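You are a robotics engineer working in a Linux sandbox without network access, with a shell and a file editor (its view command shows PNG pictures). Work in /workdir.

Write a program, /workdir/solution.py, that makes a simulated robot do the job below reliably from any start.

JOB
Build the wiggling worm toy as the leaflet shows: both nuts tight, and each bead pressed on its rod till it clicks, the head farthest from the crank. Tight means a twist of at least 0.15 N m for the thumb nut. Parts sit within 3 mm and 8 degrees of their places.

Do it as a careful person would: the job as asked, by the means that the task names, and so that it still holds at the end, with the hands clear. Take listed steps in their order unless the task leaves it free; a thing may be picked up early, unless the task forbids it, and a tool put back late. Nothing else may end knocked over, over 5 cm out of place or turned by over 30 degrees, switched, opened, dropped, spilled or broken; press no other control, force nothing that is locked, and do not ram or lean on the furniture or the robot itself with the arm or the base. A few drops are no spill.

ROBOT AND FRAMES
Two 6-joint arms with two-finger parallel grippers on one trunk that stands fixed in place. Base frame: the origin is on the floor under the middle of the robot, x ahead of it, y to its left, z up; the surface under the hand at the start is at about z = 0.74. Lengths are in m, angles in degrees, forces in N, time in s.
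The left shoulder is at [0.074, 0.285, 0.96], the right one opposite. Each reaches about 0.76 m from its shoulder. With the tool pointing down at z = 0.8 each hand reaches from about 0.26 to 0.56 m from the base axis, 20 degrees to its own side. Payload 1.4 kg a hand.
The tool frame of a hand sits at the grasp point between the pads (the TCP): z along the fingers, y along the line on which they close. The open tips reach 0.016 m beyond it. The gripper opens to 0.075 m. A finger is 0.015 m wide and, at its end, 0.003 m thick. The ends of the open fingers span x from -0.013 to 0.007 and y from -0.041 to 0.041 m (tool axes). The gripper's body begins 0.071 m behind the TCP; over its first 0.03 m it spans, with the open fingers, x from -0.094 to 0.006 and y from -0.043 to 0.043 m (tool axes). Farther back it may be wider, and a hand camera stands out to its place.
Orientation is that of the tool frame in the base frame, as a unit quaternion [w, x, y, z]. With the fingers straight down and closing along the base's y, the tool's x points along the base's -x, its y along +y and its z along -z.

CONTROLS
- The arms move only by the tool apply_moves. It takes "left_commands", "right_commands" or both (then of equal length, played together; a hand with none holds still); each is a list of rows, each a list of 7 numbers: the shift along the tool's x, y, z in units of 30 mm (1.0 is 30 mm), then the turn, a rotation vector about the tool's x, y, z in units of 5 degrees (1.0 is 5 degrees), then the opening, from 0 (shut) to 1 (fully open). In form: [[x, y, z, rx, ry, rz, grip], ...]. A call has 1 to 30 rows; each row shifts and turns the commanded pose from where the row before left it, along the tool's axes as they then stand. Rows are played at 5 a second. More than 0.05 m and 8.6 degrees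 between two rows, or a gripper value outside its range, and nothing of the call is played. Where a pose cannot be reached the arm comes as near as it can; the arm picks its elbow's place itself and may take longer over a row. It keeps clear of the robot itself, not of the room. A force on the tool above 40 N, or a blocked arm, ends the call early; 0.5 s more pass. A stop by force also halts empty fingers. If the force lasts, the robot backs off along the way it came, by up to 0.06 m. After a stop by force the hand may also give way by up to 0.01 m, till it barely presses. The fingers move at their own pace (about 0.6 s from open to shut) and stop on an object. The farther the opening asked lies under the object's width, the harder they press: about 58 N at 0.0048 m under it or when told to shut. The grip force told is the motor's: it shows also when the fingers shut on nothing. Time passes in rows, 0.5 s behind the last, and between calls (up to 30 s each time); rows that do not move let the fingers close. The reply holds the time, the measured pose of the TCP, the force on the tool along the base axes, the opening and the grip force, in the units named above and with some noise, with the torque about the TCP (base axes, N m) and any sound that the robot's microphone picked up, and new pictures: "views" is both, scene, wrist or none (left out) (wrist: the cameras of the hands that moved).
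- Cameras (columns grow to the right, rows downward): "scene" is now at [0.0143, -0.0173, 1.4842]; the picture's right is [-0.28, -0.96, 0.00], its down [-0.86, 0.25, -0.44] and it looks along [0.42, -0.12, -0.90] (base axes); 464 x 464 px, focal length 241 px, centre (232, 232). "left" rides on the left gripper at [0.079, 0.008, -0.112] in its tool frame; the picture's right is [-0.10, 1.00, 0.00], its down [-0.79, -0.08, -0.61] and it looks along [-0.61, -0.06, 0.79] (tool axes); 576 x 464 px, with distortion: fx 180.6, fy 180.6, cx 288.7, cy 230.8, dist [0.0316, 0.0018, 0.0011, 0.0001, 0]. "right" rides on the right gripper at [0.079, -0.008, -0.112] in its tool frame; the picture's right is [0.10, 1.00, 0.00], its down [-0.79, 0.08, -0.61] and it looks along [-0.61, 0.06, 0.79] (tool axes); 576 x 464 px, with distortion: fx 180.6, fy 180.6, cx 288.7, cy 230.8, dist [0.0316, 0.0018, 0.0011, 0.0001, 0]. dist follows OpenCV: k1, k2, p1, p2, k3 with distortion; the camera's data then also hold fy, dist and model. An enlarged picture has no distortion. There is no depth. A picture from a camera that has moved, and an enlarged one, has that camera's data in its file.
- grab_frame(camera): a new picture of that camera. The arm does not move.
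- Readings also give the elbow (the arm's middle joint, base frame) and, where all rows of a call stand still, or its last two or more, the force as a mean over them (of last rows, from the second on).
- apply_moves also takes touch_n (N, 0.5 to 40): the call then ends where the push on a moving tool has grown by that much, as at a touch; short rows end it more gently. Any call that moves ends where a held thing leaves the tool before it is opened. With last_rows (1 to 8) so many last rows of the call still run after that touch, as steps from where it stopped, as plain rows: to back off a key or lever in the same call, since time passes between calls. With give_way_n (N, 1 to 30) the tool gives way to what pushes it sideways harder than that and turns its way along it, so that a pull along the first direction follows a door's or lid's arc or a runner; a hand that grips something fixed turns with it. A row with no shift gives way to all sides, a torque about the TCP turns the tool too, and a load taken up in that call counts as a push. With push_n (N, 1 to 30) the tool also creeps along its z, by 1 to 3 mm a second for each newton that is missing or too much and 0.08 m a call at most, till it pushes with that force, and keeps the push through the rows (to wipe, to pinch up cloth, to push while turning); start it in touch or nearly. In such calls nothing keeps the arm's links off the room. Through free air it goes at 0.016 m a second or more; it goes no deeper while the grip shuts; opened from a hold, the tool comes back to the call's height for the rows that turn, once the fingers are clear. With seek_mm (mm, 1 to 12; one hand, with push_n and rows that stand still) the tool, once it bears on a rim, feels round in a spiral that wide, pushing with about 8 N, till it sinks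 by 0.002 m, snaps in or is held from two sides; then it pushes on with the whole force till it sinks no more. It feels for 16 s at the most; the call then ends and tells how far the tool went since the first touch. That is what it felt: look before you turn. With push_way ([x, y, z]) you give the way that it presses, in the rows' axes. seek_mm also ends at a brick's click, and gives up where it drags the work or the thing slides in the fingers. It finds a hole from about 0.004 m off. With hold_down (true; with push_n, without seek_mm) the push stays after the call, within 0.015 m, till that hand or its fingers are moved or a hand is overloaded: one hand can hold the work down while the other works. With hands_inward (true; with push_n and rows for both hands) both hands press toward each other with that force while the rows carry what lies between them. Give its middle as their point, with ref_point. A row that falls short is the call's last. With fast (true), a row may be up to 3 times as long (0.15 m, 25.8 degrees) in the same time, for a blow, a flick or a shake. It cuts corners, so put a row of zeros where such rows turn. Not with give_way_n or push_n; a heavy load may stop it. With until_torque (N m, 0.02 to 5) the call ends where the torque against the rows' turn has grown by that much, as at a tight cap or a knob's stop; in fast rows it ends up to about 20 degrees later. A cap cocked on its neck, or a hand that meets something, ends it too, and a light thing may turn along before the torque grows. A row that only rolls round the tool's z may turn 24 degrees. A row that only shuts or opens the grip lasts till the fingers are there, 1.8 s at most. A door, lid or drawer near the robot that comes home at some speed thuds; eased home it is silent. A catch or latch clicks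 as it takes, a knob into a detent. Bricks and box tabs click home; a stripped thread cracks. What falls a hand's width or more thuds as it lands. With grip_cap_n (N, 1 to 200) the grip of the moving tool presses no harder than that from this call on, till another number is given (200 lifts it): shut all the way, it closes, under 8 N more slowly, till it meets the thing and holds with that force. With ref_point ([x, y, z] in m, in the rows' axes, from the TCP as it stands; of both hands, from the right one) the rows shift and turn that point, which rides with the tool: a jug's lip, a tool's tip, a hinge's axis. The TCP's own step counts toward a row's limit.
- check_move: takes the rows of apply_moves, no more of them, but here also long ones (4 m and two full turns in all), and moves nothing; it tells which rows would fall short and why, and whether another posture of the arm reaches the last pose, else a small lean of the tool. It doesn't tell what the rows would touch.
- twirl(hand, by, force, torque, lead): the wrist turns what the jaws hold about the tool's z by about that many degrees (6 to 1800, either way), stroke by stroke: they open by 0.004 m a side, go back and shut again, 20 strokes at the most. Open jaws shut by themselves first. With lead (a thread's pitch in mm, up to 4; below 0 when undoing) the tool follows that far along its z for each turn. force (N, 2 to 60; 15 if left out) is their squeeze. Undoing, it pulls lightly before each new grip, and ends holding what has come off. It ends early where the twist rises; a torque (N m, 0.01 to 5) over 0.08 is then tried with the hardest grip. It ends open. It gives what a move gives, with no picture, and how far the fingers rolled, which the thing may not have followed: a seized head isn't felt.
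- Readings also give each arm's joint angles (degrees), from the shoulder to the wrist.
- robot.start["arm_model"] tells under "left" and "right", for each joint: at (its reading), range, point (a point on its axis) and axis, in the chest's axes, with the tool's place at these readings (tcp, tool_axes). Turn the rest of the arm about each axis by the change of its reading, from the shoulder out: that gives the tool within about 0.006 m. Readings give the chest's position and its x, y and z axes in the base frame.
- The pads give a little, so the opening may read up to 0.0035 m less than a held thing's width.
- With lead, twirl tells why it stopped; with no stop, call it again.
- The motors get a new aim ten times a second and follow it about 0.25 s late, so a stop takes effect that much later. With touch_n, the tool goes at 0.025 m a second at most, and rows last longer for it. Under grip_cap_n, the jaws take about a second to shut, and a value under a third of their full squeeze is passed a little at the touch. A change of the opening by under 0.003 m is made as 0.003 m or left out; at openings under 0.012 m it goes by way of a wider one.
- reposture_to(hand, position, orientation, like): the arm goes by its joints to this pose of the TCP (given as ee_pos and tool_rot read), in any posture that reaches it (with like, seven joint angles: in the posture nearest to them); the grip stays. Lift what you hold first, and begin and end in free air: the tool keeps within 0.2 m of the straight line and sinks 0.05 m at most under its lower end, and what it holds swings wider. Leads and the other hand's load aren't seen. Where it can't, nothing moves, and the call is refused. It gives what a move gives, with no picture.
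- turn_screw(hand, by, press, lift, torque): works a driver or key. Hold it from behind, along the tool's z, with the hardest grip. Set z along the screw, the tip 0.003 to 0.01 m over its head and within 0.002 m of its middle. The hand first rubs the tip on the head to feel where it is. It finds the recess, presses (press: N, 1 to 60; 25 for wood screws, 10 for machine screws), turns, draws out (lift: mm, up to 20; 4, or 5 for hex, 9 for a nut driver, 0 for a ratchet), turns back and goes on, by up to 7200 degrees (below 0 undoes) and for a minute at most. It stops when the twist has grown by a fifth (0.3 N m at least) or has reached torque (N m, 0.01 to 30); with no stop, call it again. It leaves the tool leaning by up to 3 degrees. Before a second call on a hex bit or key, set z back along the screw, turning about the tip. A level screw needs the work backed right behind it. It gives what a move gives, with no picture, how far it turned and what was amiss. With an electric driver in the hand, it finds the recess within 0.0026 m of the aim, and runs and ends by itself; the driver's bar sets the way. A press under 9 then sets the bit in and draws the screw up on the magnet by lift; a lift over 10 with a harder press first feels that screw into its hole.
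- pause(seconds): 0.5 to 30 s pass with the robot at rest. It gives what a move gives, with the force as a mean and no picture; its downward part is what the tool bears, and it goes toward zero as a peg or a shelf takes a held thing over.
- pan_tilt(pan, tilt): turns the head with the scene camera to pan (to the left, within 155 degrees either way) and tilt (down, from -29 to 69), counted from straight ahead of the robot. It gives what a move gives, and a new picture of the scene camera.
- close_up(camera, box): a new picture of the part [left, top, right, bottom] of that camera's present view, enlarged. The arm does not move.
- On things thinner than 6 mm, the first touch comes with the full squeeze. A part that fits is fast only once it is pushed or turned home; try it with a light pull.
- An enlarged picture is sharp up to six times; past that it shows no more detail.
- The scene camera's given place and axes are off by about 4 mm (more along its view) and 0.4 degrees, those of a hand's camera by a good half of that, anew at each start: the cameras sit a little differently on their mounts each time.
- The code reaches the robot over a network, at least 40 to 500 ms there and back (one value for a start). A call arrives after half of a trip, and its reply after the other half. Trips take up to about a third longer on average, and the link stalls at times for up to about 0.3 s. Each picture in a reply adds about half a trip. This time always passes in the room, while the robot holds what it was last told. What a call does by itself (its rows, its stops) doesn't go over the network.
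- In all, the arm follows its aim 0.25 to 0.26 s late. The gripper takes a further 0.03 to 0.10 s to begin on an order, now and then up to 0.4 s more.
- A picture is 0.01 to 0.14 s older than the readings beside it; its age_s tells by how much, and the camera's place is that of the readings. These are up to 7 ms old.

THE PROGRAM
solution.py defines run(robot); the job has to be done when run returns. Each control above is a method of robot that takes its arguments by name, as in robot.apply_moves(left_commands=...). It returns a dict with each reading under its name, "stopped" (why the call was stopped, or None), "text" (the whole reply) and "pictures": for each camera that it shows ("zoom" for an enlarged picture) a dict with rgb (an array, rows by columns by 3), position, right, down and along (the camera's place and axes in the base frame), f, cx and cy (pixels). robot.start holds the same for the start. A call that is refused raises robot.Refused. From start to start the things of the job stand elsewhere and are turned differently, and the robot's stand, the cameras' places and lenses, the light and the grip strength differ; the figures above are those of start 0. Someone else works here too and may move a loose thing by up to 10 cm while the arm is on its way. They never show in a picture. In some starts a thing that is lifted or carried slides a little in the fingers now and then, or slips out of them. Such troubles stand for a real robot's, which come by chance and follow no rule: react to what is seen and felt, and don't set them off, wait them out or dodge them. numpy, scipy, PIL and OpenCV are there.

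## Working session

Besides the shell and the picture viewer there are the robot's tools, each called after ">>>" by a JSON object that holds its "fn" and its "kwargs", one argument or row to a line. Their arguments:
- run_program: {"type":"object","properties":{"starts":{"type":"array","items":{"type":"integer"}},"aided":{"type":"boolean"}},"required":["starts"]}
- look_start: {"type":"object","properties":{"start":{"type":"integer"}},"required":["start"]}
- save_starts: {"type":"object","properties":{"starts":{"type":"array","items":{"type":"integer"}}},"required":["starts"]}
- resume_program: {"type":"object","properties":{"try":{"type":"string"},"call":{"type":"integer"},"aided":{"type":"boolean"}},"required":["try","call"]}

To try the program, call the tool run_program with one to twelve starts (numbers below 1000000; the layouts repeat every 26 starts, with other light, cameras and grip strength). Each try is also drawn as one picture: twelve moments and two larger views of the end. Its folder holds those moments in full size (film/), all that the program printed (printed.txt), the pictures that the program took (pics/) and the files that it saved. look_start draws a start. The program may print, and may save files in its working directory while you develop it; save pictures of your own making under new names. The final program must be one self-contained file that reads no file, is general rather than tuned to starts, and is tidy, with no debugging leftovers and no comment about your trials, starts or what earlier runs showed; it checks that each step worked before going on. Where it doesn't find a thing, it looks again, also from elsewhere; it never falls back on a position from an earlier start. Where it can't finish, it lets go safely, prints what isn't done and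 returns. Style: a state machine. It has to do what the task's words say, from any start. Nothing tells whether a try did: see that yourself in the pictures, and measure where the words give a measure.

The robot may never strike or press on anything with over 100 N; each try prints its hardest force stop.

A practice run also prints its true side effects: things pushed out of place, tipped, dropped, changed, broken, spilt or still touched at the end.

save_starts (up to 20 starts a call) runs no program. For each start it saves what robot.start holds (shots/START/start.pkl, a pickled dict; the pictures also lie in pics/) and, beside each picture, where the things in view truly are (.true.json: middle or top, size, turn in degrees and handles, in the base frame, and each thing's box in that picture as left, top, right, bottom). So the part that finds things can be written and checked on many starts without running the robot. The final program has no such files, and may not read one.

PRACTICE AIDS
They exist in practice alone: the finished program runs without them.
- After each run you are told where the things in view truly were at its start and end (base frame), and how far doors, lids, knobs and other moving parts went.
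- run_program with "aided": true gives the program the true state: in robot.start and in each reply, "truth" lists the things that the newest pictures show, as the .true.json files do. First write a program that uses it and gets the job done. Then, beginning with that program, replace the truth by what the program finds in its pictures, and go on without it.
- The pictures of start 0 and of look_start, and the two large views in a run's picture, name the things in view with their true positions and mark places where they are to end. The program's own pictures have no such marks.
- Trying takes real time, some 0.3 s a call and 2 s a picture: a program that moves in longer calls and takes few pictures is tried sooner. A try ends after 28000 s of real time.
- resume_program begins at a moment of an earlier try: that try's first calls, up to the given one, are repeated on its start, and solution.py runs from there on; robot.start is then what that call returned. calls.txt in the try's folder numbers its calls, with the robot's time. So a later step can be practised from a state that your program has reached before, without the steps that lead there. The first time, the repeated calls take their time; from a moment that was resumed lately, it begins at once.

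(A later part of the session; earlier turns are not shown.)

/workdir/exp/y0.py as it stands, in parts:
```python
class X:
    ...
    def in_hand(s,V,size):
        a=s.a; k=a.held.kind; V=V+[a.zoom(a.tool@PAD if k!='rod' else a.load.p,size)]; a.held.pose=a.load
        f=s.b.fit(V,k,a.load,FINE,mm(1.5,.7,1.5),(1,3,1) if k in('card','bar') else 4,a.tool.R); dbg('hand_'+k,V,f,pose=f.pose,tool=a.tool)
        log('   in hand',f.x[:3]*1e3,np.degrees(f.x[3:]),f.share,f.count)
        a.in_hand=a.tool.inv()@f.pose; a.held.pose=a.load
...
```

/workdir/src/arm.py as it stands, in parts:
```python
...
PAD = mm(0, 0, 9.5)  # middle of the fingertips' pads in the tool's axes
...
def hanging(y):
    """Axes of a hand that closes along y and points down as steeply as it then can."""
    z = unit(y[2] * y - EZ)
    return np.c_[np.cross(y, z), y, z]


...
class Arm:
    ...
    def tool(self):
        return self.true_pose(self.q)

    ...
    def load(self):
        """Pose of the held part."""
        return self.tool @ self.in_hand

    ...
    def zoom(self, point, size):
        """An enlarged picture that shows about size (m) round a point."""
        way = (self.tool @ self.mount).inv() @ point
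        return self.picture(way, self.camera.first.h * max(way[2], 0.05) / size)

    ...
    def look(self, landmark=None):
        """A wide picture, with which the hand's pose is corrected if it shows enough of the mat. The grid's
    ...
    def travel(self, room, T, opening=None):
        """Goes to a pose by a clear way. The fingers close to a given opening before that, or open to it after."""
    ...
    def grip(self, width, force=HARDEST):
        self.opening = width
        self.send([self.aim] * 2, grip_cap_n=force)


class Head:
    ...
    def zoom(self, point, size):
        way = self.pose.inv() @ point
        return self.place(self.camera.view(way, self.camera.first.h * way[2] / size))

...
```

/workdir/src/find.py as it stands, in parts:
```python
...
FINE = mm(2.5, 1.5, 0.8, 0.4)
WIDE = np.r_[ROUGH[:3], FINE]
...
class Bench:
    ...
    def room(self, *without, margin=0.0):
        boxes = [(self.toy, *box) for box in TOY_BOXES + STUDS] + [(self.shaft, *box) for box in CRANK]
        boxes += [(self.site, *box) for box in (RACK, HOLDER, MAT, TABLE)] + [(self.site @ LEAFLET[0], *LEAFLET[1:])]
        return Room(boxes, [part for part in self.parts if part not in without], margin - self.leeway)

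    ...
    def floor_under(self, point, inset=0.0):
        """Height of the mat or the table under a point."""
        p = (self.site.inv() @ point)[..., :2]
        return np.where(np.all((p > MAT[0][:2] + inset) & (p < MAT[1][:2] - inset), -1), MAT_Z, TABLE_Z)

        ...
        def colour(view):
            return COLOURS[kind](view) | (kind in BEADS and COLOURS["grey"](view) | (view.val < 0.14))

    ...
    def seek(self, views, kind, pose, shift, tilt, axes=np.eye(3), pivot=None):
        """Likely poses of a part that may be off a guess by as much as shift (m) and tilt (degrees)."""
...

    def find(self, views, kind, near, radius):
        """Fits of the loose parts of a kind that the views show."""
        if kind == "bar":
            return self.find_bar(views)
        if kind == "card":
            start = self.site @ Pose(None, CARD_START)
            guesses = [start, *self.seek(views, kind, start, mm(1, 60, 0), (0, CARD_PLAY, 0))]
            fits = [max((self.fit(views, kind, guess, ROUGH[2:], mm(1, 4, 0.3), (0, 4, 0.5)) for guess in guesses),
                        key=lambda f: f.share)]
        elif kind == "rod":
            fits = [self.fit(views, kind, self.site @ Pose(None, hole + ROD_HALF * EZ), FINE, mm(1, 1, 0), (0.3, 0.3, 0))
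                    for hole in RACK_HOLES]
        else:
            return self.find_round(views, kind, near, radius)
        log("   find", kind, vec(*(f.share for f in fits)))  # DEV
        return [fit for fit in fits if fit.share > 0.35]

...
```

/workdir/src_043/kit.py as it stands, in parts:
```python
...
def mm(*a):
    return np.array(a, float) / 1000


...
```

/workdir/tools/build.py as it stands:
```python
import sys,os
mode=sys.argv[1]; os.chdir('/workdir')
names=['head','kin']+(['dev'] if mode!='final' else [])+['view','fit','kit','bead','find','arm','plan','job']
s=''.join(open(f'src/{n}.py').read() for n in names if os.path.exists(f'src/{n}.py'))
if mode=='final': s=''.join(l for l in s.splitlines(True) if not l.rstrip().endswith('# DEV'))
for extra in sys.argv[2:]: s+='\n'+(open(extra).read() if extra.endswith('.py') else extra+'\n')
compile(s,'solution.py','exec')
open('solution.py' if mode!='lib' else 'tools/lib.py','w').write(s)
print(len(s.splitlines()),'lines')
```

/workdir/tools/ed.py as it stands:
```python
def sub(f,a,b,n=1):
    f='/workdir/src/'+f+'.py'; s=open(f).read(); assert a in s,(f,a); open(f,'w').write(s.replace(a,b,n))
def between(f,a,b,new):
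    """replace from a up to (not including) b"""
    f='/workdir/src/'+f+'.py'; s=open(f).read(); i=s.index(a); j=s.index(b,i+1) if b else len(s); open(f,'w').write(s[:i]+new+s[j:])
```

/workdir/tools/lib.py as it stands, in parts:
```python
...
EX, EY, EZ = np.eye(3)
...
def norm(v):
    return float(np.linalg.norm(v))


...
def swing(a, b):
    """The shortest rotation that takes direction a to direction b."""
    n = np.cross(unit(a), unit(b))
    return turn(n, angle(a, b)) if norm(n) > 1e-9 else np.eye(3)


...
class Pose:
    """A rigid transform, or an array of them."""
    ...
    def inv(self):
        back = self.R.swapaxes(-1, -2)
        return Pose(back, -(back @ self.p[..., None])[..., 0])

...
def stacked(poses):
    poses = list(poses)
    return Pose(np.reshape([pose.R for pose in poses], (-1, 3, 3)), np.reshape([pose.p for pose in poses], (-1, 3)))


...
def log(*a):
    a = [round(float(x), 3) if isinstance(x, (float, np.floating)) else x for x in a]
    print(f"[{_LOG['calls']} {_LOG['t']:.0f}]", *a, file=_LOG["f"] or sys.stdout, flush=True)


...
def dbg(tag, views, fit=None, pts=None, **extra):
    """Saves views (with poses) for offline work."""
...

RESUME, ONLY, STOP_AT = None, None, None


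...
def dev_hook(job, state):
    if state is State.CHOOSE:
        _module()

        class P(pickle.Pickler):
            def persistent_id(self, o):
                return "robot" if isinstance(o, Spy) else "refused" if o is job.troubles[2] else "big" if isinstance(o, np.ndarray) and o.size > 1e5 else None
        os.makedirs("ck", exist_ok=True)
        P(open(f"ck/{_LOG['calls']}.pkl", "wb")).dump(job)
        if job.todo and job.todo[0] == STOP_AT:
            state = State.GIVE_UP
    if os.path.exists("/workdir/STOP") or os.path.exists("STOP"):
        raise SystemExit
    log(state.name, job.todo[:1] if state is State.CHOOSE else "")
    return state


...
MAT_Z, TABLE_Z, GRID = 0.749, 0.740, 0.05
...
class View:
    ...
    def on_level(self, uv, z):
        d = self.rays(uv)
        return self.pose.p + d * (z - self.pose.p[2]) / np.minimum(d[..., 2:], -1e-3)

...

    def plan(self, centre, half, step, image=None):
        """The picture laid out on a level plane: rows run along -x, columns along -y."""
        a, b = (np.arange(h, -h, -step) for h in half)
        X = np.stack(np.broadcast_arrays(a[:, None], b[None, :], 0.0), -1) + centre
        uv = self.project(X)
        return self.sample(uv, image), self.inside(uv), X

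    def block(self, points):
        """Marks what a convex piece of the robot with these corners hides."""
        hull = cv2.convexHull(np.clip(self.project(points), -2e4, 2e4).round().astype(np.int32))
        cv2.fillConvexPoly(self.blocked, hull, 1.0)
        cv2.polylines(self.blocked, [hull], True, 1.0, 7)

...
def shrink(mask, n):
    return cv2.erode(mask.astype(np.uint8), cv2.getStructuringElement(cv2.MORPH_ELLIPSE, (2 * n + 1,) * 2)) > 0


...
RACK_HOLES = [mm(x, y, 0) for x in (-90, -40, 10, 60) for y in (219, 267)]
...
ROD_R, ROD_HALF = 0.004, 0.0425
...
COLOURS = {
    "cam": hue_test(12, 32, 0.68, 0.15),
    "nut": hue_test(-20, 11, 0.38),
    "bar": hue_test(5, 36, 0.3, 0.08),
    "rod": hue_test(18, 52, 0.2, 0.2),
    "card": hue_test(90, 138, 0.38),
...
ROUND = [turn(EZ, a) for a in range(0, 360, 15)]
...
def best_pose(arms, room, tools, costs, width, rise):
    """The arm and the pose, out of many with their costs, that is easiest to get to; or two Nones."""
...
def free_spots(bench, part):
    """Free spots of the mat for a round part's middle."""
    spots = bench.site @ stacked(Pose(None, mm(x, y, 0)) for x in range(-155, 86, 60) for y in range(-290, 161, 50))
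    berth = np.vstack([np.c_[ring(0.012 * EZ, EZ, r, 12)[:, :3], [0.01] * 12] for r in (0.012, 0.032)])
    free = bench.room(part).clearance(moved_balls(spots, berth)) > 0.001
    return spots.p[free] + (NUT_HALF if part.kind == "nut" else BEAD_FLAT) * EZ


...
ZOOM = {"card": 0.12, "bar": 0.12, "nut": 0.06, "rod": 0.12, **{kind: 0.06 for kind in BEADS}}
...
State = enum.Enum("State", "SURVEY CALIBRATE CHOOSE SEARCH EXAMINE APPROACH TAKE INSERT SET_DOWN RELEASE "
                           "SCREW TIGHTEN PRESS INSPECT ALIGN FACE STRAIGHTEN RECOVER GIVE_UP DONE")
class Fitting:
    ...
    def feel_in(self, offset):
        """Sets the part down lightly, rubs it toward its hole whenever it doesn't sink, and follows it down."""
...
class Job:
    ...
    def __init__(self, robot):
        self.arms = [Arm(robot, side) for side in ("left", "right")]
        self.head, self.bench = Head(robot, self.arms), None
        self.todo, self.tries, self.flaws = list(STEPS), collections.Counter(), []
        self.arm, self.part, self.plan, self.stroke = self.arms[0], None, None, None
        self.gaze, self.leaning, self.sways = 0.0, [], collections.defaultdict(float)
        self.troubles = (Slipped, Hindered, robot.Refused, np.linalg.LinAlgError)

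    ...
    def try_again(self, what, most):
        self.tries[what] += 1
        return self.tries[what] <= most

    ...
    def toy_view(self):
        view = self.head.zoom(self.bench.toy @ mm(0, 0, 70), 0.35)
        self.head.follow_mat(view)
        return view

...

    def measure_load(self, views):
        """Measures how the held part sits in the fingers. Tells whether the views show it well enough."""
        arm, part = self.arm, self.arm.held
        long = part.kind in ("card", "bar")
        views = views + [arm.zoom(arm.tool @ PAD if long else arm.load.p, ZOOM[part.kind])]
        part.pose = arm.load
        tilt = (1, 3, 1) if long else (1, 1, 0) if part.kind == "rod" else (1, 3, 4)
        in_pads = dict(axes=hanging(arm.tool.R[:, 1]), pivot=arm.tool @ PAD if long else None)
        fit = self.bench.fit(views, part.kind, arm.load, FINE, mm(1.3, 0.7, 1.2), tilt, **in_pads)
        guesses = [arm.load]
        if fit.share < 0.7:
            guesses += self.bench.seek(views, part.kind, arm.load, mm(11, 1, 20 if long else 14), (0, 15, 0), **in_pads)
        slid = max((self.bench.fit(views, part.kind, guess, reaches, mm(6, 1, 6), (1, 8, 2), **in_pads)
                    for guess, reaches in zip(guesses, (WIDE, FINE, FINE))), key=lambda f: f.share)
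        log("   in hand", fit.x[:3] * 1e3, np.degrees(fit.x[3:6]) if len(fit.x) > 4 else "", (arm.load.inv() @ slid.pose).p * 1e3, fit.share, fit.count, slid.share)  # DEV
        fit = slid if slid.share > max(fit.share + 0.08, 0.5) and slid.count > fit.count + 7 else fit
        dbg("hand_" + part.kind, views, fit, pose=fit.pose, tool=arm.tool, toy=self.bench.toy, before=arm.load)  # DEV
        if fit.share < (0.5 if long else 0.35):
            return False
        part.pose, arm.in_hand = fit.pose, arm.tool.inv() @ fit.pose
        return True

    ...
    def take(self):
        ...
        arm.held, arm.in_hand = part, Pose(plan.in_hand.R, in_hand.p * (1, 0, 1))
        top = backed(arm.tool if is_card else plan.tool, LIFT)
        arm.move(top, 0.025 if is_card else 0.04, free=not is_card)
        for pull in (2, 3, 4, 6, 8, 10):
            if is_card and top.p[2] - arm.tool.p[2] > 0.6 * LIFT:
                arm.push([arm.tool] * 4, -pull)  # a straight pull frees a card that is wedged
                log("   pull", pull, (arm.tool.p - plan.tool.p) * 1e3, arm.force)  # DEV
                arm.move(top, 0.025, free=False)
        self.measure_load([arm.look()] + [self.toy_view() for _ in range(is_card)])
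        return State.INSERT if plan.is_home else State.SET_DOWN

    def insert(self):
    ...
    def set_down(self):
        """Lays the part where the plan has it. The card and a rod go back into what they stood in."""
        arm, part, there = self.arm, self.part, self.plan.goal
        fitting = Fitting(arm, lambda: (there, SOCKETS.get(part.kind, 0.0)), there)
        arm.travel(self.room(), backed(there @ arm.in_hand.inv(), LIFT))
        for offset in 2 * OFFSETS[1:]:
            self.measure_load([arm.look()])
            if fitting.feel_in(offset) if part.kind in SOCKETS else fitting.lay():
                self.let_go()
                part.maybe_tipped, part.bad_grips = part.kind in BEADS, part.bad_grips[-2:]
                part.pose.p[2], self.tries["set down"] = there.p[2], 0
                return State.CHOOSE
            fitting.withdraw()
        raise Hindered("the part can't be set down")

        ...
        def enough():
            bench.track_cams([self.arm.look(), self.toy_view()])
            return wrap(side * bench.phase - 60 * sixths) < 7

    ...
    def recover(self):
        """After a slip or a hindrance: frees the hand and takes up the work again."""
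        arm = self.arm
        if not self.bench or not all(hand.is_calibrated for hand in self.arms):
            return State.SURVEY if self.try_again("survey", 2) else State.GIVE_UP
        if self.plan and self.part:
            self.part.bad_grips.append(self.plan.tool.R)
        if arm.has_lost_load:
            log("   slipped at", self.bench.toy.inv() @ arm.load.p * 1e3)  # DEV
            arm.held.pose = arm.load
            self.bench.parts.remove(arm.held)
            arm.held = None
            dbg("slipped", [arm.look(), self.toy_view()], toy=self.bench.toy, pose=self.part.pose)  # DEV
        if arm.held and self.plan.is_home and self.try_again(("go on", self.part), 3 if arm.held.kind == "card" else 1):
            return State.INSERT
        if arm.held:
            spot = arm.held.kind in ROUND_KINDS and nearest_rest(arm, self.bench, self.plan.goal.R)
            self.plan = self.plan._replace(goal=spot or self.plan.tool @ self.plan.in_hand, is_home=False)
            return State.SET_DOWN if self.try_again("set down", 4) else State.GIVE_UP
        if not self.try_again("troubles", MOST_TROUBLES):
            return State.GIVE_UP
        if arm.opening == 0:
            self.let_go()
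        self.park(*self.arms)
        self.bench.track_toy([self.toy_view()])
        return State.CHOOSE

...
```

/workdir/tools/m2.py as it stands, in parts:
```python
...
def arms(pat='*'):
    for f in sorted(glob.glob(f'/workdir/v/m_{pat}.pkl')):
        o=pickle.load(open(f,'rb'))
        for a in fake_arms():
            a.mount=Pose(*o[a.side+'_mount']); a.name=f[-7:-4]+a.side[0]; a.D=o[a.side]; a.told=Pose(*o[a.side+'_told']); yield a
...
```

```bash
cd /workdir/tools && cat > e1.py <<'EOF'
from ed import *
between('job','''    def measure_load(self, views):''','''        dbg("hand_"''','''    def measure_load(self, views):
        """Measures how the held part sits in the fingers. Tells whether the views show it well enough.
        It takes the views of two cameras to tell that it has slid far."""
        arm, bench, part = self.arm, self.bench, self.arm.held
        long, two_cameras = part.kind in ("card", "bar"), len(views) > 1
        views = views + [arm.zoom(arm.tool @ PAD if long else arm.load.p, ZOOM[part.kind])]
        part.pose = arm.load
        tilt = (1, 3, 1) if long else (1, 1, 0) if part.kind == "rod" else (1, 3, 4)
        in_pads = dict(axes=hanging(arm.tool.R[:, 1]), pivot=arm.tool @ PAD if long else None)
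        fit = bench.fit(views, part.kind, arm.load, FINE, mm(1.3, 0.7, 1.2), tilt, **in_pads)
        first = slid = fit  # DEV
        if two_cameras:
            guesses = [arm.load]
            if fit.share < 0.7:
                guesses += bench.seek(views, part.kind, arm.load, mm(11, 1, 20 if long else 14), (0, 15, 0), **in_pads)
            slid = max((bench.fit(views, part.kind, guess, reaches, mm(6, 1, 6), (1, 8, 2), **in_pads)
                        for guess, reaches in zip(guesses, (WIDE, FINE, FINE))), key=lambda f: f.share)
            fit = slid if slid.share > max(fit.share + 0.08, 0.5) and slid.count > fit.count + 7 else fit
        log("   in hand", first.x[:3] * 1e3, np.degrees(first.x[3:6]) if len(first.x) > 4 else "", (arm.load.inv() @ slid.pose).p * 1e3, first.share, first.count, slid.share)  # DEV
''')
sub('job','''        self.measure_load([arm.look()] + [self.toy_view() for _ in range(is_card)])
''','''        self.measure_load([arm.look()] + [self.toy_view() for _ in range(is_card)])
        self.as_taken = arm.in_hand
''')
sub('job','''            self.measure_load([arm.look()])
            if fitting.feel_in(offset) if''','''            self.measure_load([arm.look(), self.head.zoom(arm.load.p, 0.34)])
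            if fitting.feel_in(offset) if''')
sub('job','''        self.arm, self.part, self.plan, self.stroke = self.arms[0], None, None, None
''','''        self.arm, self.part, self.plan, self.as_taken, self.stroke = self.arms[0], None, None, None, None
''')
sub('job','''        if arm.held and self.plan.is_home and self.try_again(("go on"''','''        arm.in_hand = self.as_taken  # a slide is measured anew
        if arm.held and self.plan.is_home and self.try_again(("go on"''')
EOF
python3 e1.py; cd ..; python3 tools/build.py lib; cat src/kit.py; cat src/head.py
```

```text
2732 lines


# ---------------------------------------------------------------- the kit
# The toy's axes: origin on the mat under the camshaft's middle, x from the card's slots to the back,
# y away from the crank, z up.
def mm(*a):
    return np.array(a, float) / 1000


def mirrored(lo, hi):
    return [(lo, hi), (vec(lo[0], -hi[1], lo[2]), vec(hi[0], -lo[1], hi[2]))]


BASE = (mm(-45, -162, 0), mm(40, 162, 14))
POSTS = mirrored(mm(-24, 134, 14), mm(24, 158, 73.8))
SLOTS = mirrored(mm(-39, 110, 14), mm(-25, 133, 35.7))
ROD_Y = list(mm(*range(105, -106, -30)))
SHAFT_Z, CAM_R, CAM_HALF, CAM_THROW = 0.044, 0.016, 0.007, 0.006
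CAMSHAFT = [(mm(-20, -112, 32), mm(20, 112, 54)), (mm(-12, -112, 24), mm(12, 112, 64))]
CRANK = [(mm(-7, -171, -8), mm(7, -158, 25)), (mm(-6, -191, 12), mm(6, -171, 24))]  # from the shaft's middle
RACK = (mm(-107, 203, 0), mm(77, 283, 22))
RACK_HOLES = [mm(x, y, 0) for x in (-90, -40, 10, 60) for y in (219, 267)]
HOLDER = (mm(91, -70, 0), mm(109, 70, 14))
MAT = (mm(-195.4, -332.4, -30), mm(290, 307.6, 0))
TABLE = (mm(-225, -620, -60), mm(450, 600, -9))
LEAFLET = (Pose(turn(EY, 30), mm(129, -12.4, 0)), mm(0, -211, -30), mm(50, 211, 310))
PLATE = mm(-150, -440, 813), mm(161, 440, 846)  # of the robot's trunk, in the base frame
TRUNK = [(PLATE[0], PLATE[1] + mm(6, 0, 6))] + mirrored(mm(0, 245, 850), mm(115, 355, 1000))
STUDS = mirrored(mm(-3, 143, 74), mm(3, 149, 107))
STUD_Y, STUD_TOP = (0.146, -0.146), 0.107
BAR_HALF = mm(16, 160, 9)
BAR_TOP = 0.092
CARD_START, CARD_HOME = mm(100, 0, 3), mm(-32, 0, 14)
CARD_HEIGHT, TOOTH = 0.043, 0.0252
CARD_PLAY = 7  # degrees by which the card can lean in its holder
NUT_R, NUT_HALF, LEAD = 0.013, 0.0065, 0.001
ROD_R, ROD_HALF = 0.004, 0.0425
BEAD_R, BEAD_FLAT, BEAD_SEAT = 0.014, 0.0125, 0.004
BEAD_RESTS = (0, 80, 116)  # tilts at which a bead lies still
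BEADS = ("grey", "blue", "head")
ROUND_KINDS = ("nut",) + BEADS
STEPS = ([("card", 0), ("bar", 0), ("nut", 0), ("nut", 1)] + [("rod", i) for i in range(7, -1, -1)]
         + [("grey", i) for i in (1, 3, 5, 7)] + [("blue", i) for i in (2, 4, 6)] + [("head", 0)])
THICKNESS = {"card": 0.003, "bar": 0.018, "nut": 0.025, "rod": 2 * ROD_R, **{kind: 2 * BEAD_R for kind in BEADS}}
FRAME_BOXES = [BASE] + POSTS + SLOTS
TOY_BOXES = FRAME_BOXES + CAMSHAFT


def cam_middles(phase):
    a = np.radians(phase + 60 * np.arange(8))
    return np.c_[CAM_THROW * np.sin(a), ROD_Y, SHAFT_Z + CAM_THROW * np.cos(a)]


def hue_test(low, high, sat, val=0.1):
    return lambda v: ((v.hue - low) % 360 < high - low) & (v.sat > sat) & (v.val > val)


COLOURS = {
    "cam": hue_test(12, 32, 0.68, 0.15),
    "nut": hue_test(-20, 11, 0.38),
    "bar": hue_test(5, 36, 0.3, 0.08),
    "rod": hue_test(18, 52, 0.2, 0.2),
    "card": hue_test(90, 138, 0.38),
    "blue": hue_test(190, 235, 0.42),
    "head": hue_test(36, 64, 0.6, 0.2),
    "grey": lambda v: (v.sat < 0.34) & (v.val > 0.12) & ~v.mat_mask(),
}


class Prism:
    """Outline of an anticlockwise polygon drawn out along z, with round holes (x, y, radius)."""

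    def __init__(self, corners, half, step, holes=(), frame=Pose()):
        self.frame, self.half = frame, half
        self.corners = np.c_[np.array(corners), np.zeros(len(corners))]
        self.normals = np.cross(np.roll(self.corners, -1, 0) - self.corners, EZ)
        rows, tags = [], []
        for i, (a, b) in enumerate(zip(self.corners, np.roll(self.corners, -1, 0))):
            for face in (-1, 0, 1):
                up = half * EZ
                rows.append(edge(a + face * up, b + face * up, step) if face else edge(a - up, a + up, step))
                tags += [(i, face)] * len(rows[-1])
        for x, y, r in holes:
            for face in (-1, 1):
                rows.append(ring(vec(x, y, face * half), EZ, r, 16))
                tags += [(-1, face)] * 16
        self.rows = placed(frame, np.vstack(rows))
        self.side, self.face = np.array(tags).T

    def __call__(self, eye):
        eye = self.frame.inv() @ eye
        shown = np.sum((eye - self.corners) * self.normals, 1) > 0
        rim = (self.face * eye[2] > self.half) | (shown[self.side] & (self.side >= 0))
        return self.rows, np.where(self.face == 0, shown[self.side] != shown[self.side - 1], rim)


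def rod_outline(eye):
    ends = [ring(s * (ROD_HALF - 0.00065) * EZ, EZ, ROD_R - 0.0001, 16) for s in (-1, 1)]
    rows = np.vstack([flanks(-0.041 * EZ, 0.041 * EZ, ROD_R, eye, 30)] + ends)
    outer = (rows[:, :2] @ eye[:2]) * (eye[2] - rows[:, 2]) * rows[:, 2] < 0
    return rows, outer | (np.arange(len(rows)) < 60)


def bead_outline(eye):
    rows = ball_outline(np.zeros(3), BEAD_R, eye)
    return rows, np.ones(len(rows), bool)


def frame_outline(eye):
    rows = [box_edges(*box, (10, 50 if box is BASE else 6, 5)) for box in FRAME_BOXES]
    rows += [flanks(vec(0, y, 0.076), vec(0, y, STUD_TOP), 0.003, eye, 8) for y in STUD_Y]
    return np.vstack(rows), np.ones(sum(map(len, rows)), bool)


OUTLINES = {
    "card": Prism([(-0.126, 0.004), (-0.122, 0), (0.122, 0), (0.126, 0.004)]
                  + [(0.126 - k * TOOTH / 2, 0.028 if k % 2 else CARD_HEIGHT) for k in range(21)],
                  0.0015, 0.005, frame=Pose(np.c_[EY, EZ, EX])),
    "bar": Prism([BAR_HALF[:2] * s for s in ((1, 1), (-1, 1), (-1, -1), (1, -1))], BAR_HALF[2], 0.004,
                 [(0, y, 0.00405) for y in ROD_Y] + [(0, y, 0.0032) for y in STUD_Y]),
    "nut": Prism(ring(np.zeros(3), EZ, NUT_R, 12)[:, :2], NUT_HALF, 0.003, [(0, 0, 0.0032)]),
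    "rod": rod_outline, "grey": bead_outline, "blue": bead_outline, "head": bead_outline, "frame": frame_outline,
}

# By what share along its axes a part may look larger or smaller than it is.
SWELL = {"nut": vec(0.007, 0.007, 0.014), "rod": vec(0.03, 0.03, 0), **{kind: vec(0.012, 0.012, 0.012) for kind in BEADS}}
SCREENS = {"bar": (-BAR_HALF, BAR_HALF), "card": (mm(-1.5, -126, 0), mm(1.5, 126, 40))}
# Each part as a rounded box: middle, half sizes, radius.
BULK = {
    "card": (mm(0, 0, 21.5), mm(0, 124.5, 20), 0.0015), "bar": (mm(0, 0, 0), BAR_HALF - 0.003, 0.003),
    "nut": (mm(0, 0, 0), mm(6, 6, 0), 0.0065), "rod": (mm(0, 0, 0), mm(0, 0, 38.5), ROD_R),
    **{kind: (mm(0, 0, 0), mm(0, 0, 0), BEAD_R) for kind in BEADS},
}


class Part:
    """A part, where it was last seen, and the place on the toy that it has been fitted to."""

    def __init__(self, kind, pose, place=None):
        self.kind, self.pose, self.place = kind, pose, place
        self.maybe_tipped, self.bad_grips = kind in BEADS, []

    def balls(self):
        """Balls (x, y, z, radius) that stand for the part, in its own axes."""
        middle, half, radius = BULK[self.kind]
        steps = [np.linspace(-h, h, 2 + int(h / 0.006)) if h else [0.0] for h in half]
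        points = np.stack(np.meshgrid(*steps), -1).reshape(-1, 3) + middle
        return np.c_[points, np.full(len(points), radius)]


def moved_balls(pose, balls):
    middles = pose @ balls[:, :3]
    return np.concatenate([middles, np.broadcast_to(balls[:, 3:], middles[..., :1].shape)], -1)


class Room:
    """What a hand must keep clear of, by a margin: boxes (pose, low corner, high corner) and parts."""

    def __init__(self, boxes=(), parts=(), margin=0.0):
        self.margin = margin
        boxes = [(Pose(), *box) for box in TRUNK] + list(boxes)
        self.solids = [(pose.R, pose @ ((lo + hi) / 2), (hi - lo) / 2, 0.0) for pose, lo, hi in boxes]
        self.solids += [(part.pose.R, part.pose @ BULK[part.kind][0], *BULK[part.kind][1:]) for part in parts]

    def clearance(self, balls, enough=0.02):
        """For each set of balls its least gap to the room."""
        def gaps(points, R, middle, half, radius):
            d = np.abs(R.T @ points.reshape(-1, 3).T - (middle @ R)[:, None]) - half[:, None]
            outside = np.sqrt(np.sum(np.maximum(d, 0) ** 2, 0))
            return (outside + np.minimum(d.max(0), 0) - radius).reshape(points.shape[:-1])

        points, radii = balls[..., :3], balls[..., 3] + self.margin
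        least = np.full(len(balls), enough)
        low, high = points.min(0, initial=9), points.max(0, initial=-9)
        middles, spreads = (low + high) / 2, np.linalg.norm(high - low, axis=1) / 2 + radii.max(0, initial=0)
        for solid in self.solids:
            near = gaps(middles, *solid) < spreads + enough
            if near.any():
                least = np.minimum(least, (gaps(points[:, near], *solid) - radii[:, near]).min(1))
        return least
"""Builds the wiggling worm toy in the leaflet's order: grass card, guide bar, two thumb nuts, eight push rods,
grey beads, blue beads and the head.

The parts are found by fitting their outlines to pictures, and the hands are located by the grid of the mat.
The state machine (class Job, at the end) takes each part, fits it, fastens it and checks it before it goes on.
Lengths are in m and angles in degrees unless told otherwise.
"""
```

```bash
cd /workdir/tools && cat > e1.py <<'EOF'
from ed import *
sub('job','''        self.as_taken = arm.in_hand
''','')
sub('job','''        self.arm, self.part, self.plan, self.as_taken, self.stroke = self.arms[0], None, None, None, None
''','''        self.arm, self.part, self.plan, self.stroke = self.arms[0], None, None, None
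''')
sub('job','''        arm.in_hand = self.as_taken  # a slide is measured anew
''','''        if arm.held and arm.held.kind != "card":
            arm.in_hand = self.plan.in_hand  # any slide is measured anew
''')
sub('find','''    def find(self, views, kind, near, radius):''','''    def find_fallen_rods(self, views):
        """Fits of rods that lie on their sides, found as slim patches of their colour."""
        fits = []
        for view in views:
            labels, stats = cv2.connectedComponentsWithStats(np.uint8(shrink(COLOURS["rod"](view), 1)))[1:3]
            for k in 1 + np.nonzero(stats[1:, cv2.CC_STAT_AREA] > 200)[0]:
                uv = np.argwhere(labels == k)[:, ::-1]
                X = view.on_level(uv, self.floor_under(view.on_level(uv.mean(0), MAT_Z)) + ROD_R)
                spreads, ways = np.linalg.eigh(np.cov(X.T))
                if 0.018 ** 2 < spreads[2] < 0.028 ** 2 and spreads[1] < ROD_R ** 2:
                    fits.append(self.fit(views, "rod", Pose(swing(EZ, ways[:, 2]), X.mean(0)), WIDE, mm(5, 5, 1), (2, 2, 4)))
        return [fit for fit in fits if fit.share > 0.6 and fit.count > 40]

    def find(self, views, kind, near, radius):''')
sub('find','''                    for hole in RACK_HOLES]
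''','''                    for hole in RACK_HOLES] + self.find_fallen_rods(views)
''')
EOF
python3 e1.py; cd ..; python3 tools/build.py lib; cat tools/names.py | head -30; python3 tools/names.py; grep -n "\.plan(" src/*.py
```

```text
2745 lines
"""undefined / unused names in lib.py"""
import ast,builtins,sys,re
src=open(sys.argv[1] if len(sys.argv)>1 else '/workdir/tools/lib.py').read(); T=ast.parse(src)
defined=set(dir(builtins))
for n in ast.walk(T):
    if isinstance(n,(ast.FunctionDef,ast.ClassDef)): defined.add(n.name)
    elif isinstance(n,ast.Name) and isinstance(n.ctx,ast.Store): defined.add(n.id)
    elif isinstance(n,ast.arg): defined.add(n.arg)
    elif isinstance(n,ast.alias): defined.add((n.asname or n.name).split('.')[0])
    elif isinstance(n,ast.ExceptHandler) and n.name: defined.add(n.name)
print('undefined',{n.id for n in ast.walk(T) if isinstance(n,ast.Name)}-defined)
print('unused',[d for d in defined-set(dir(builtins)) if len(re.findall(r'\b'+d+r'\b',src))<2])
undefined set()
unused ['__getitem__', '__matmul__', 'set_down', 'persistent_id', 'choose', '__getattr__', 'give_up', 'screw', '__call__', 'persistent_load', 'recover', 'calibrate', 'release', 'approach']
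```

```bash
cd /workdir/tools && cat > e1.py <<'EOF'
from ed import *
between('view','''    def plan(self, centre''','''    def block(self''','')
sub('dev','''RESUME, ONLY, STOP_AT = None, None, None
''','''RESUME, ONLY, STOP_AT, DROPS = None, None, None, {}
''')
sub('dev','''    if os.path.exists("/workdir/STOP")''','''    drops = DROPS.get(int(os.getcwd().split("start")[-1]), [])
    if state is State.INSERT and job.todo[0] in drops:
        drops.remove(job.todo[0])
        arm = job.arm
        try:
            if job.todo[0][0] == "rod":
                spots = free_spots(job.bench, arm.held)
                tools = stacked(Pose(R, p + 0.05 * EZ) @ arm.in_hand.inv() for p in spots[np.argsort(np.linalg.norm(spots - job.bench.site @ mm(-95, 130, 0), axis=1))[:3]] for R in ROUND)
                arm.travel(job.room(), best_pose([arm], job.room(), tools, 0.0, 0.02, 0.01)[1])
            log("   DROP", job.todo[0], job.bench.site.inv() @ arm.load.p * 1e3)
            arm.grip(0.04)
            arm.grip(0)
            arm.grip(0)
        except job.troubles as t:
            log("TROUBLE", repr(t))
            state = State.RECOVER
    if os.path.exists("/workdir/STOP")''')
EOF
python3 e1.py; cd ..; python3 tools/build.py lib; cp -r src src_044
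python3 tools/build.py dev 'DROPS={237:[("rod",0)],238:[("rod",0)],239:[("rod",0),("nut",1)],240:[("grey",3),("head",0)],241:[("nut",0),("blue",4)],242:[("blue",6),("head",0)]}'
```

```text
2754 lines
2756 lines
```

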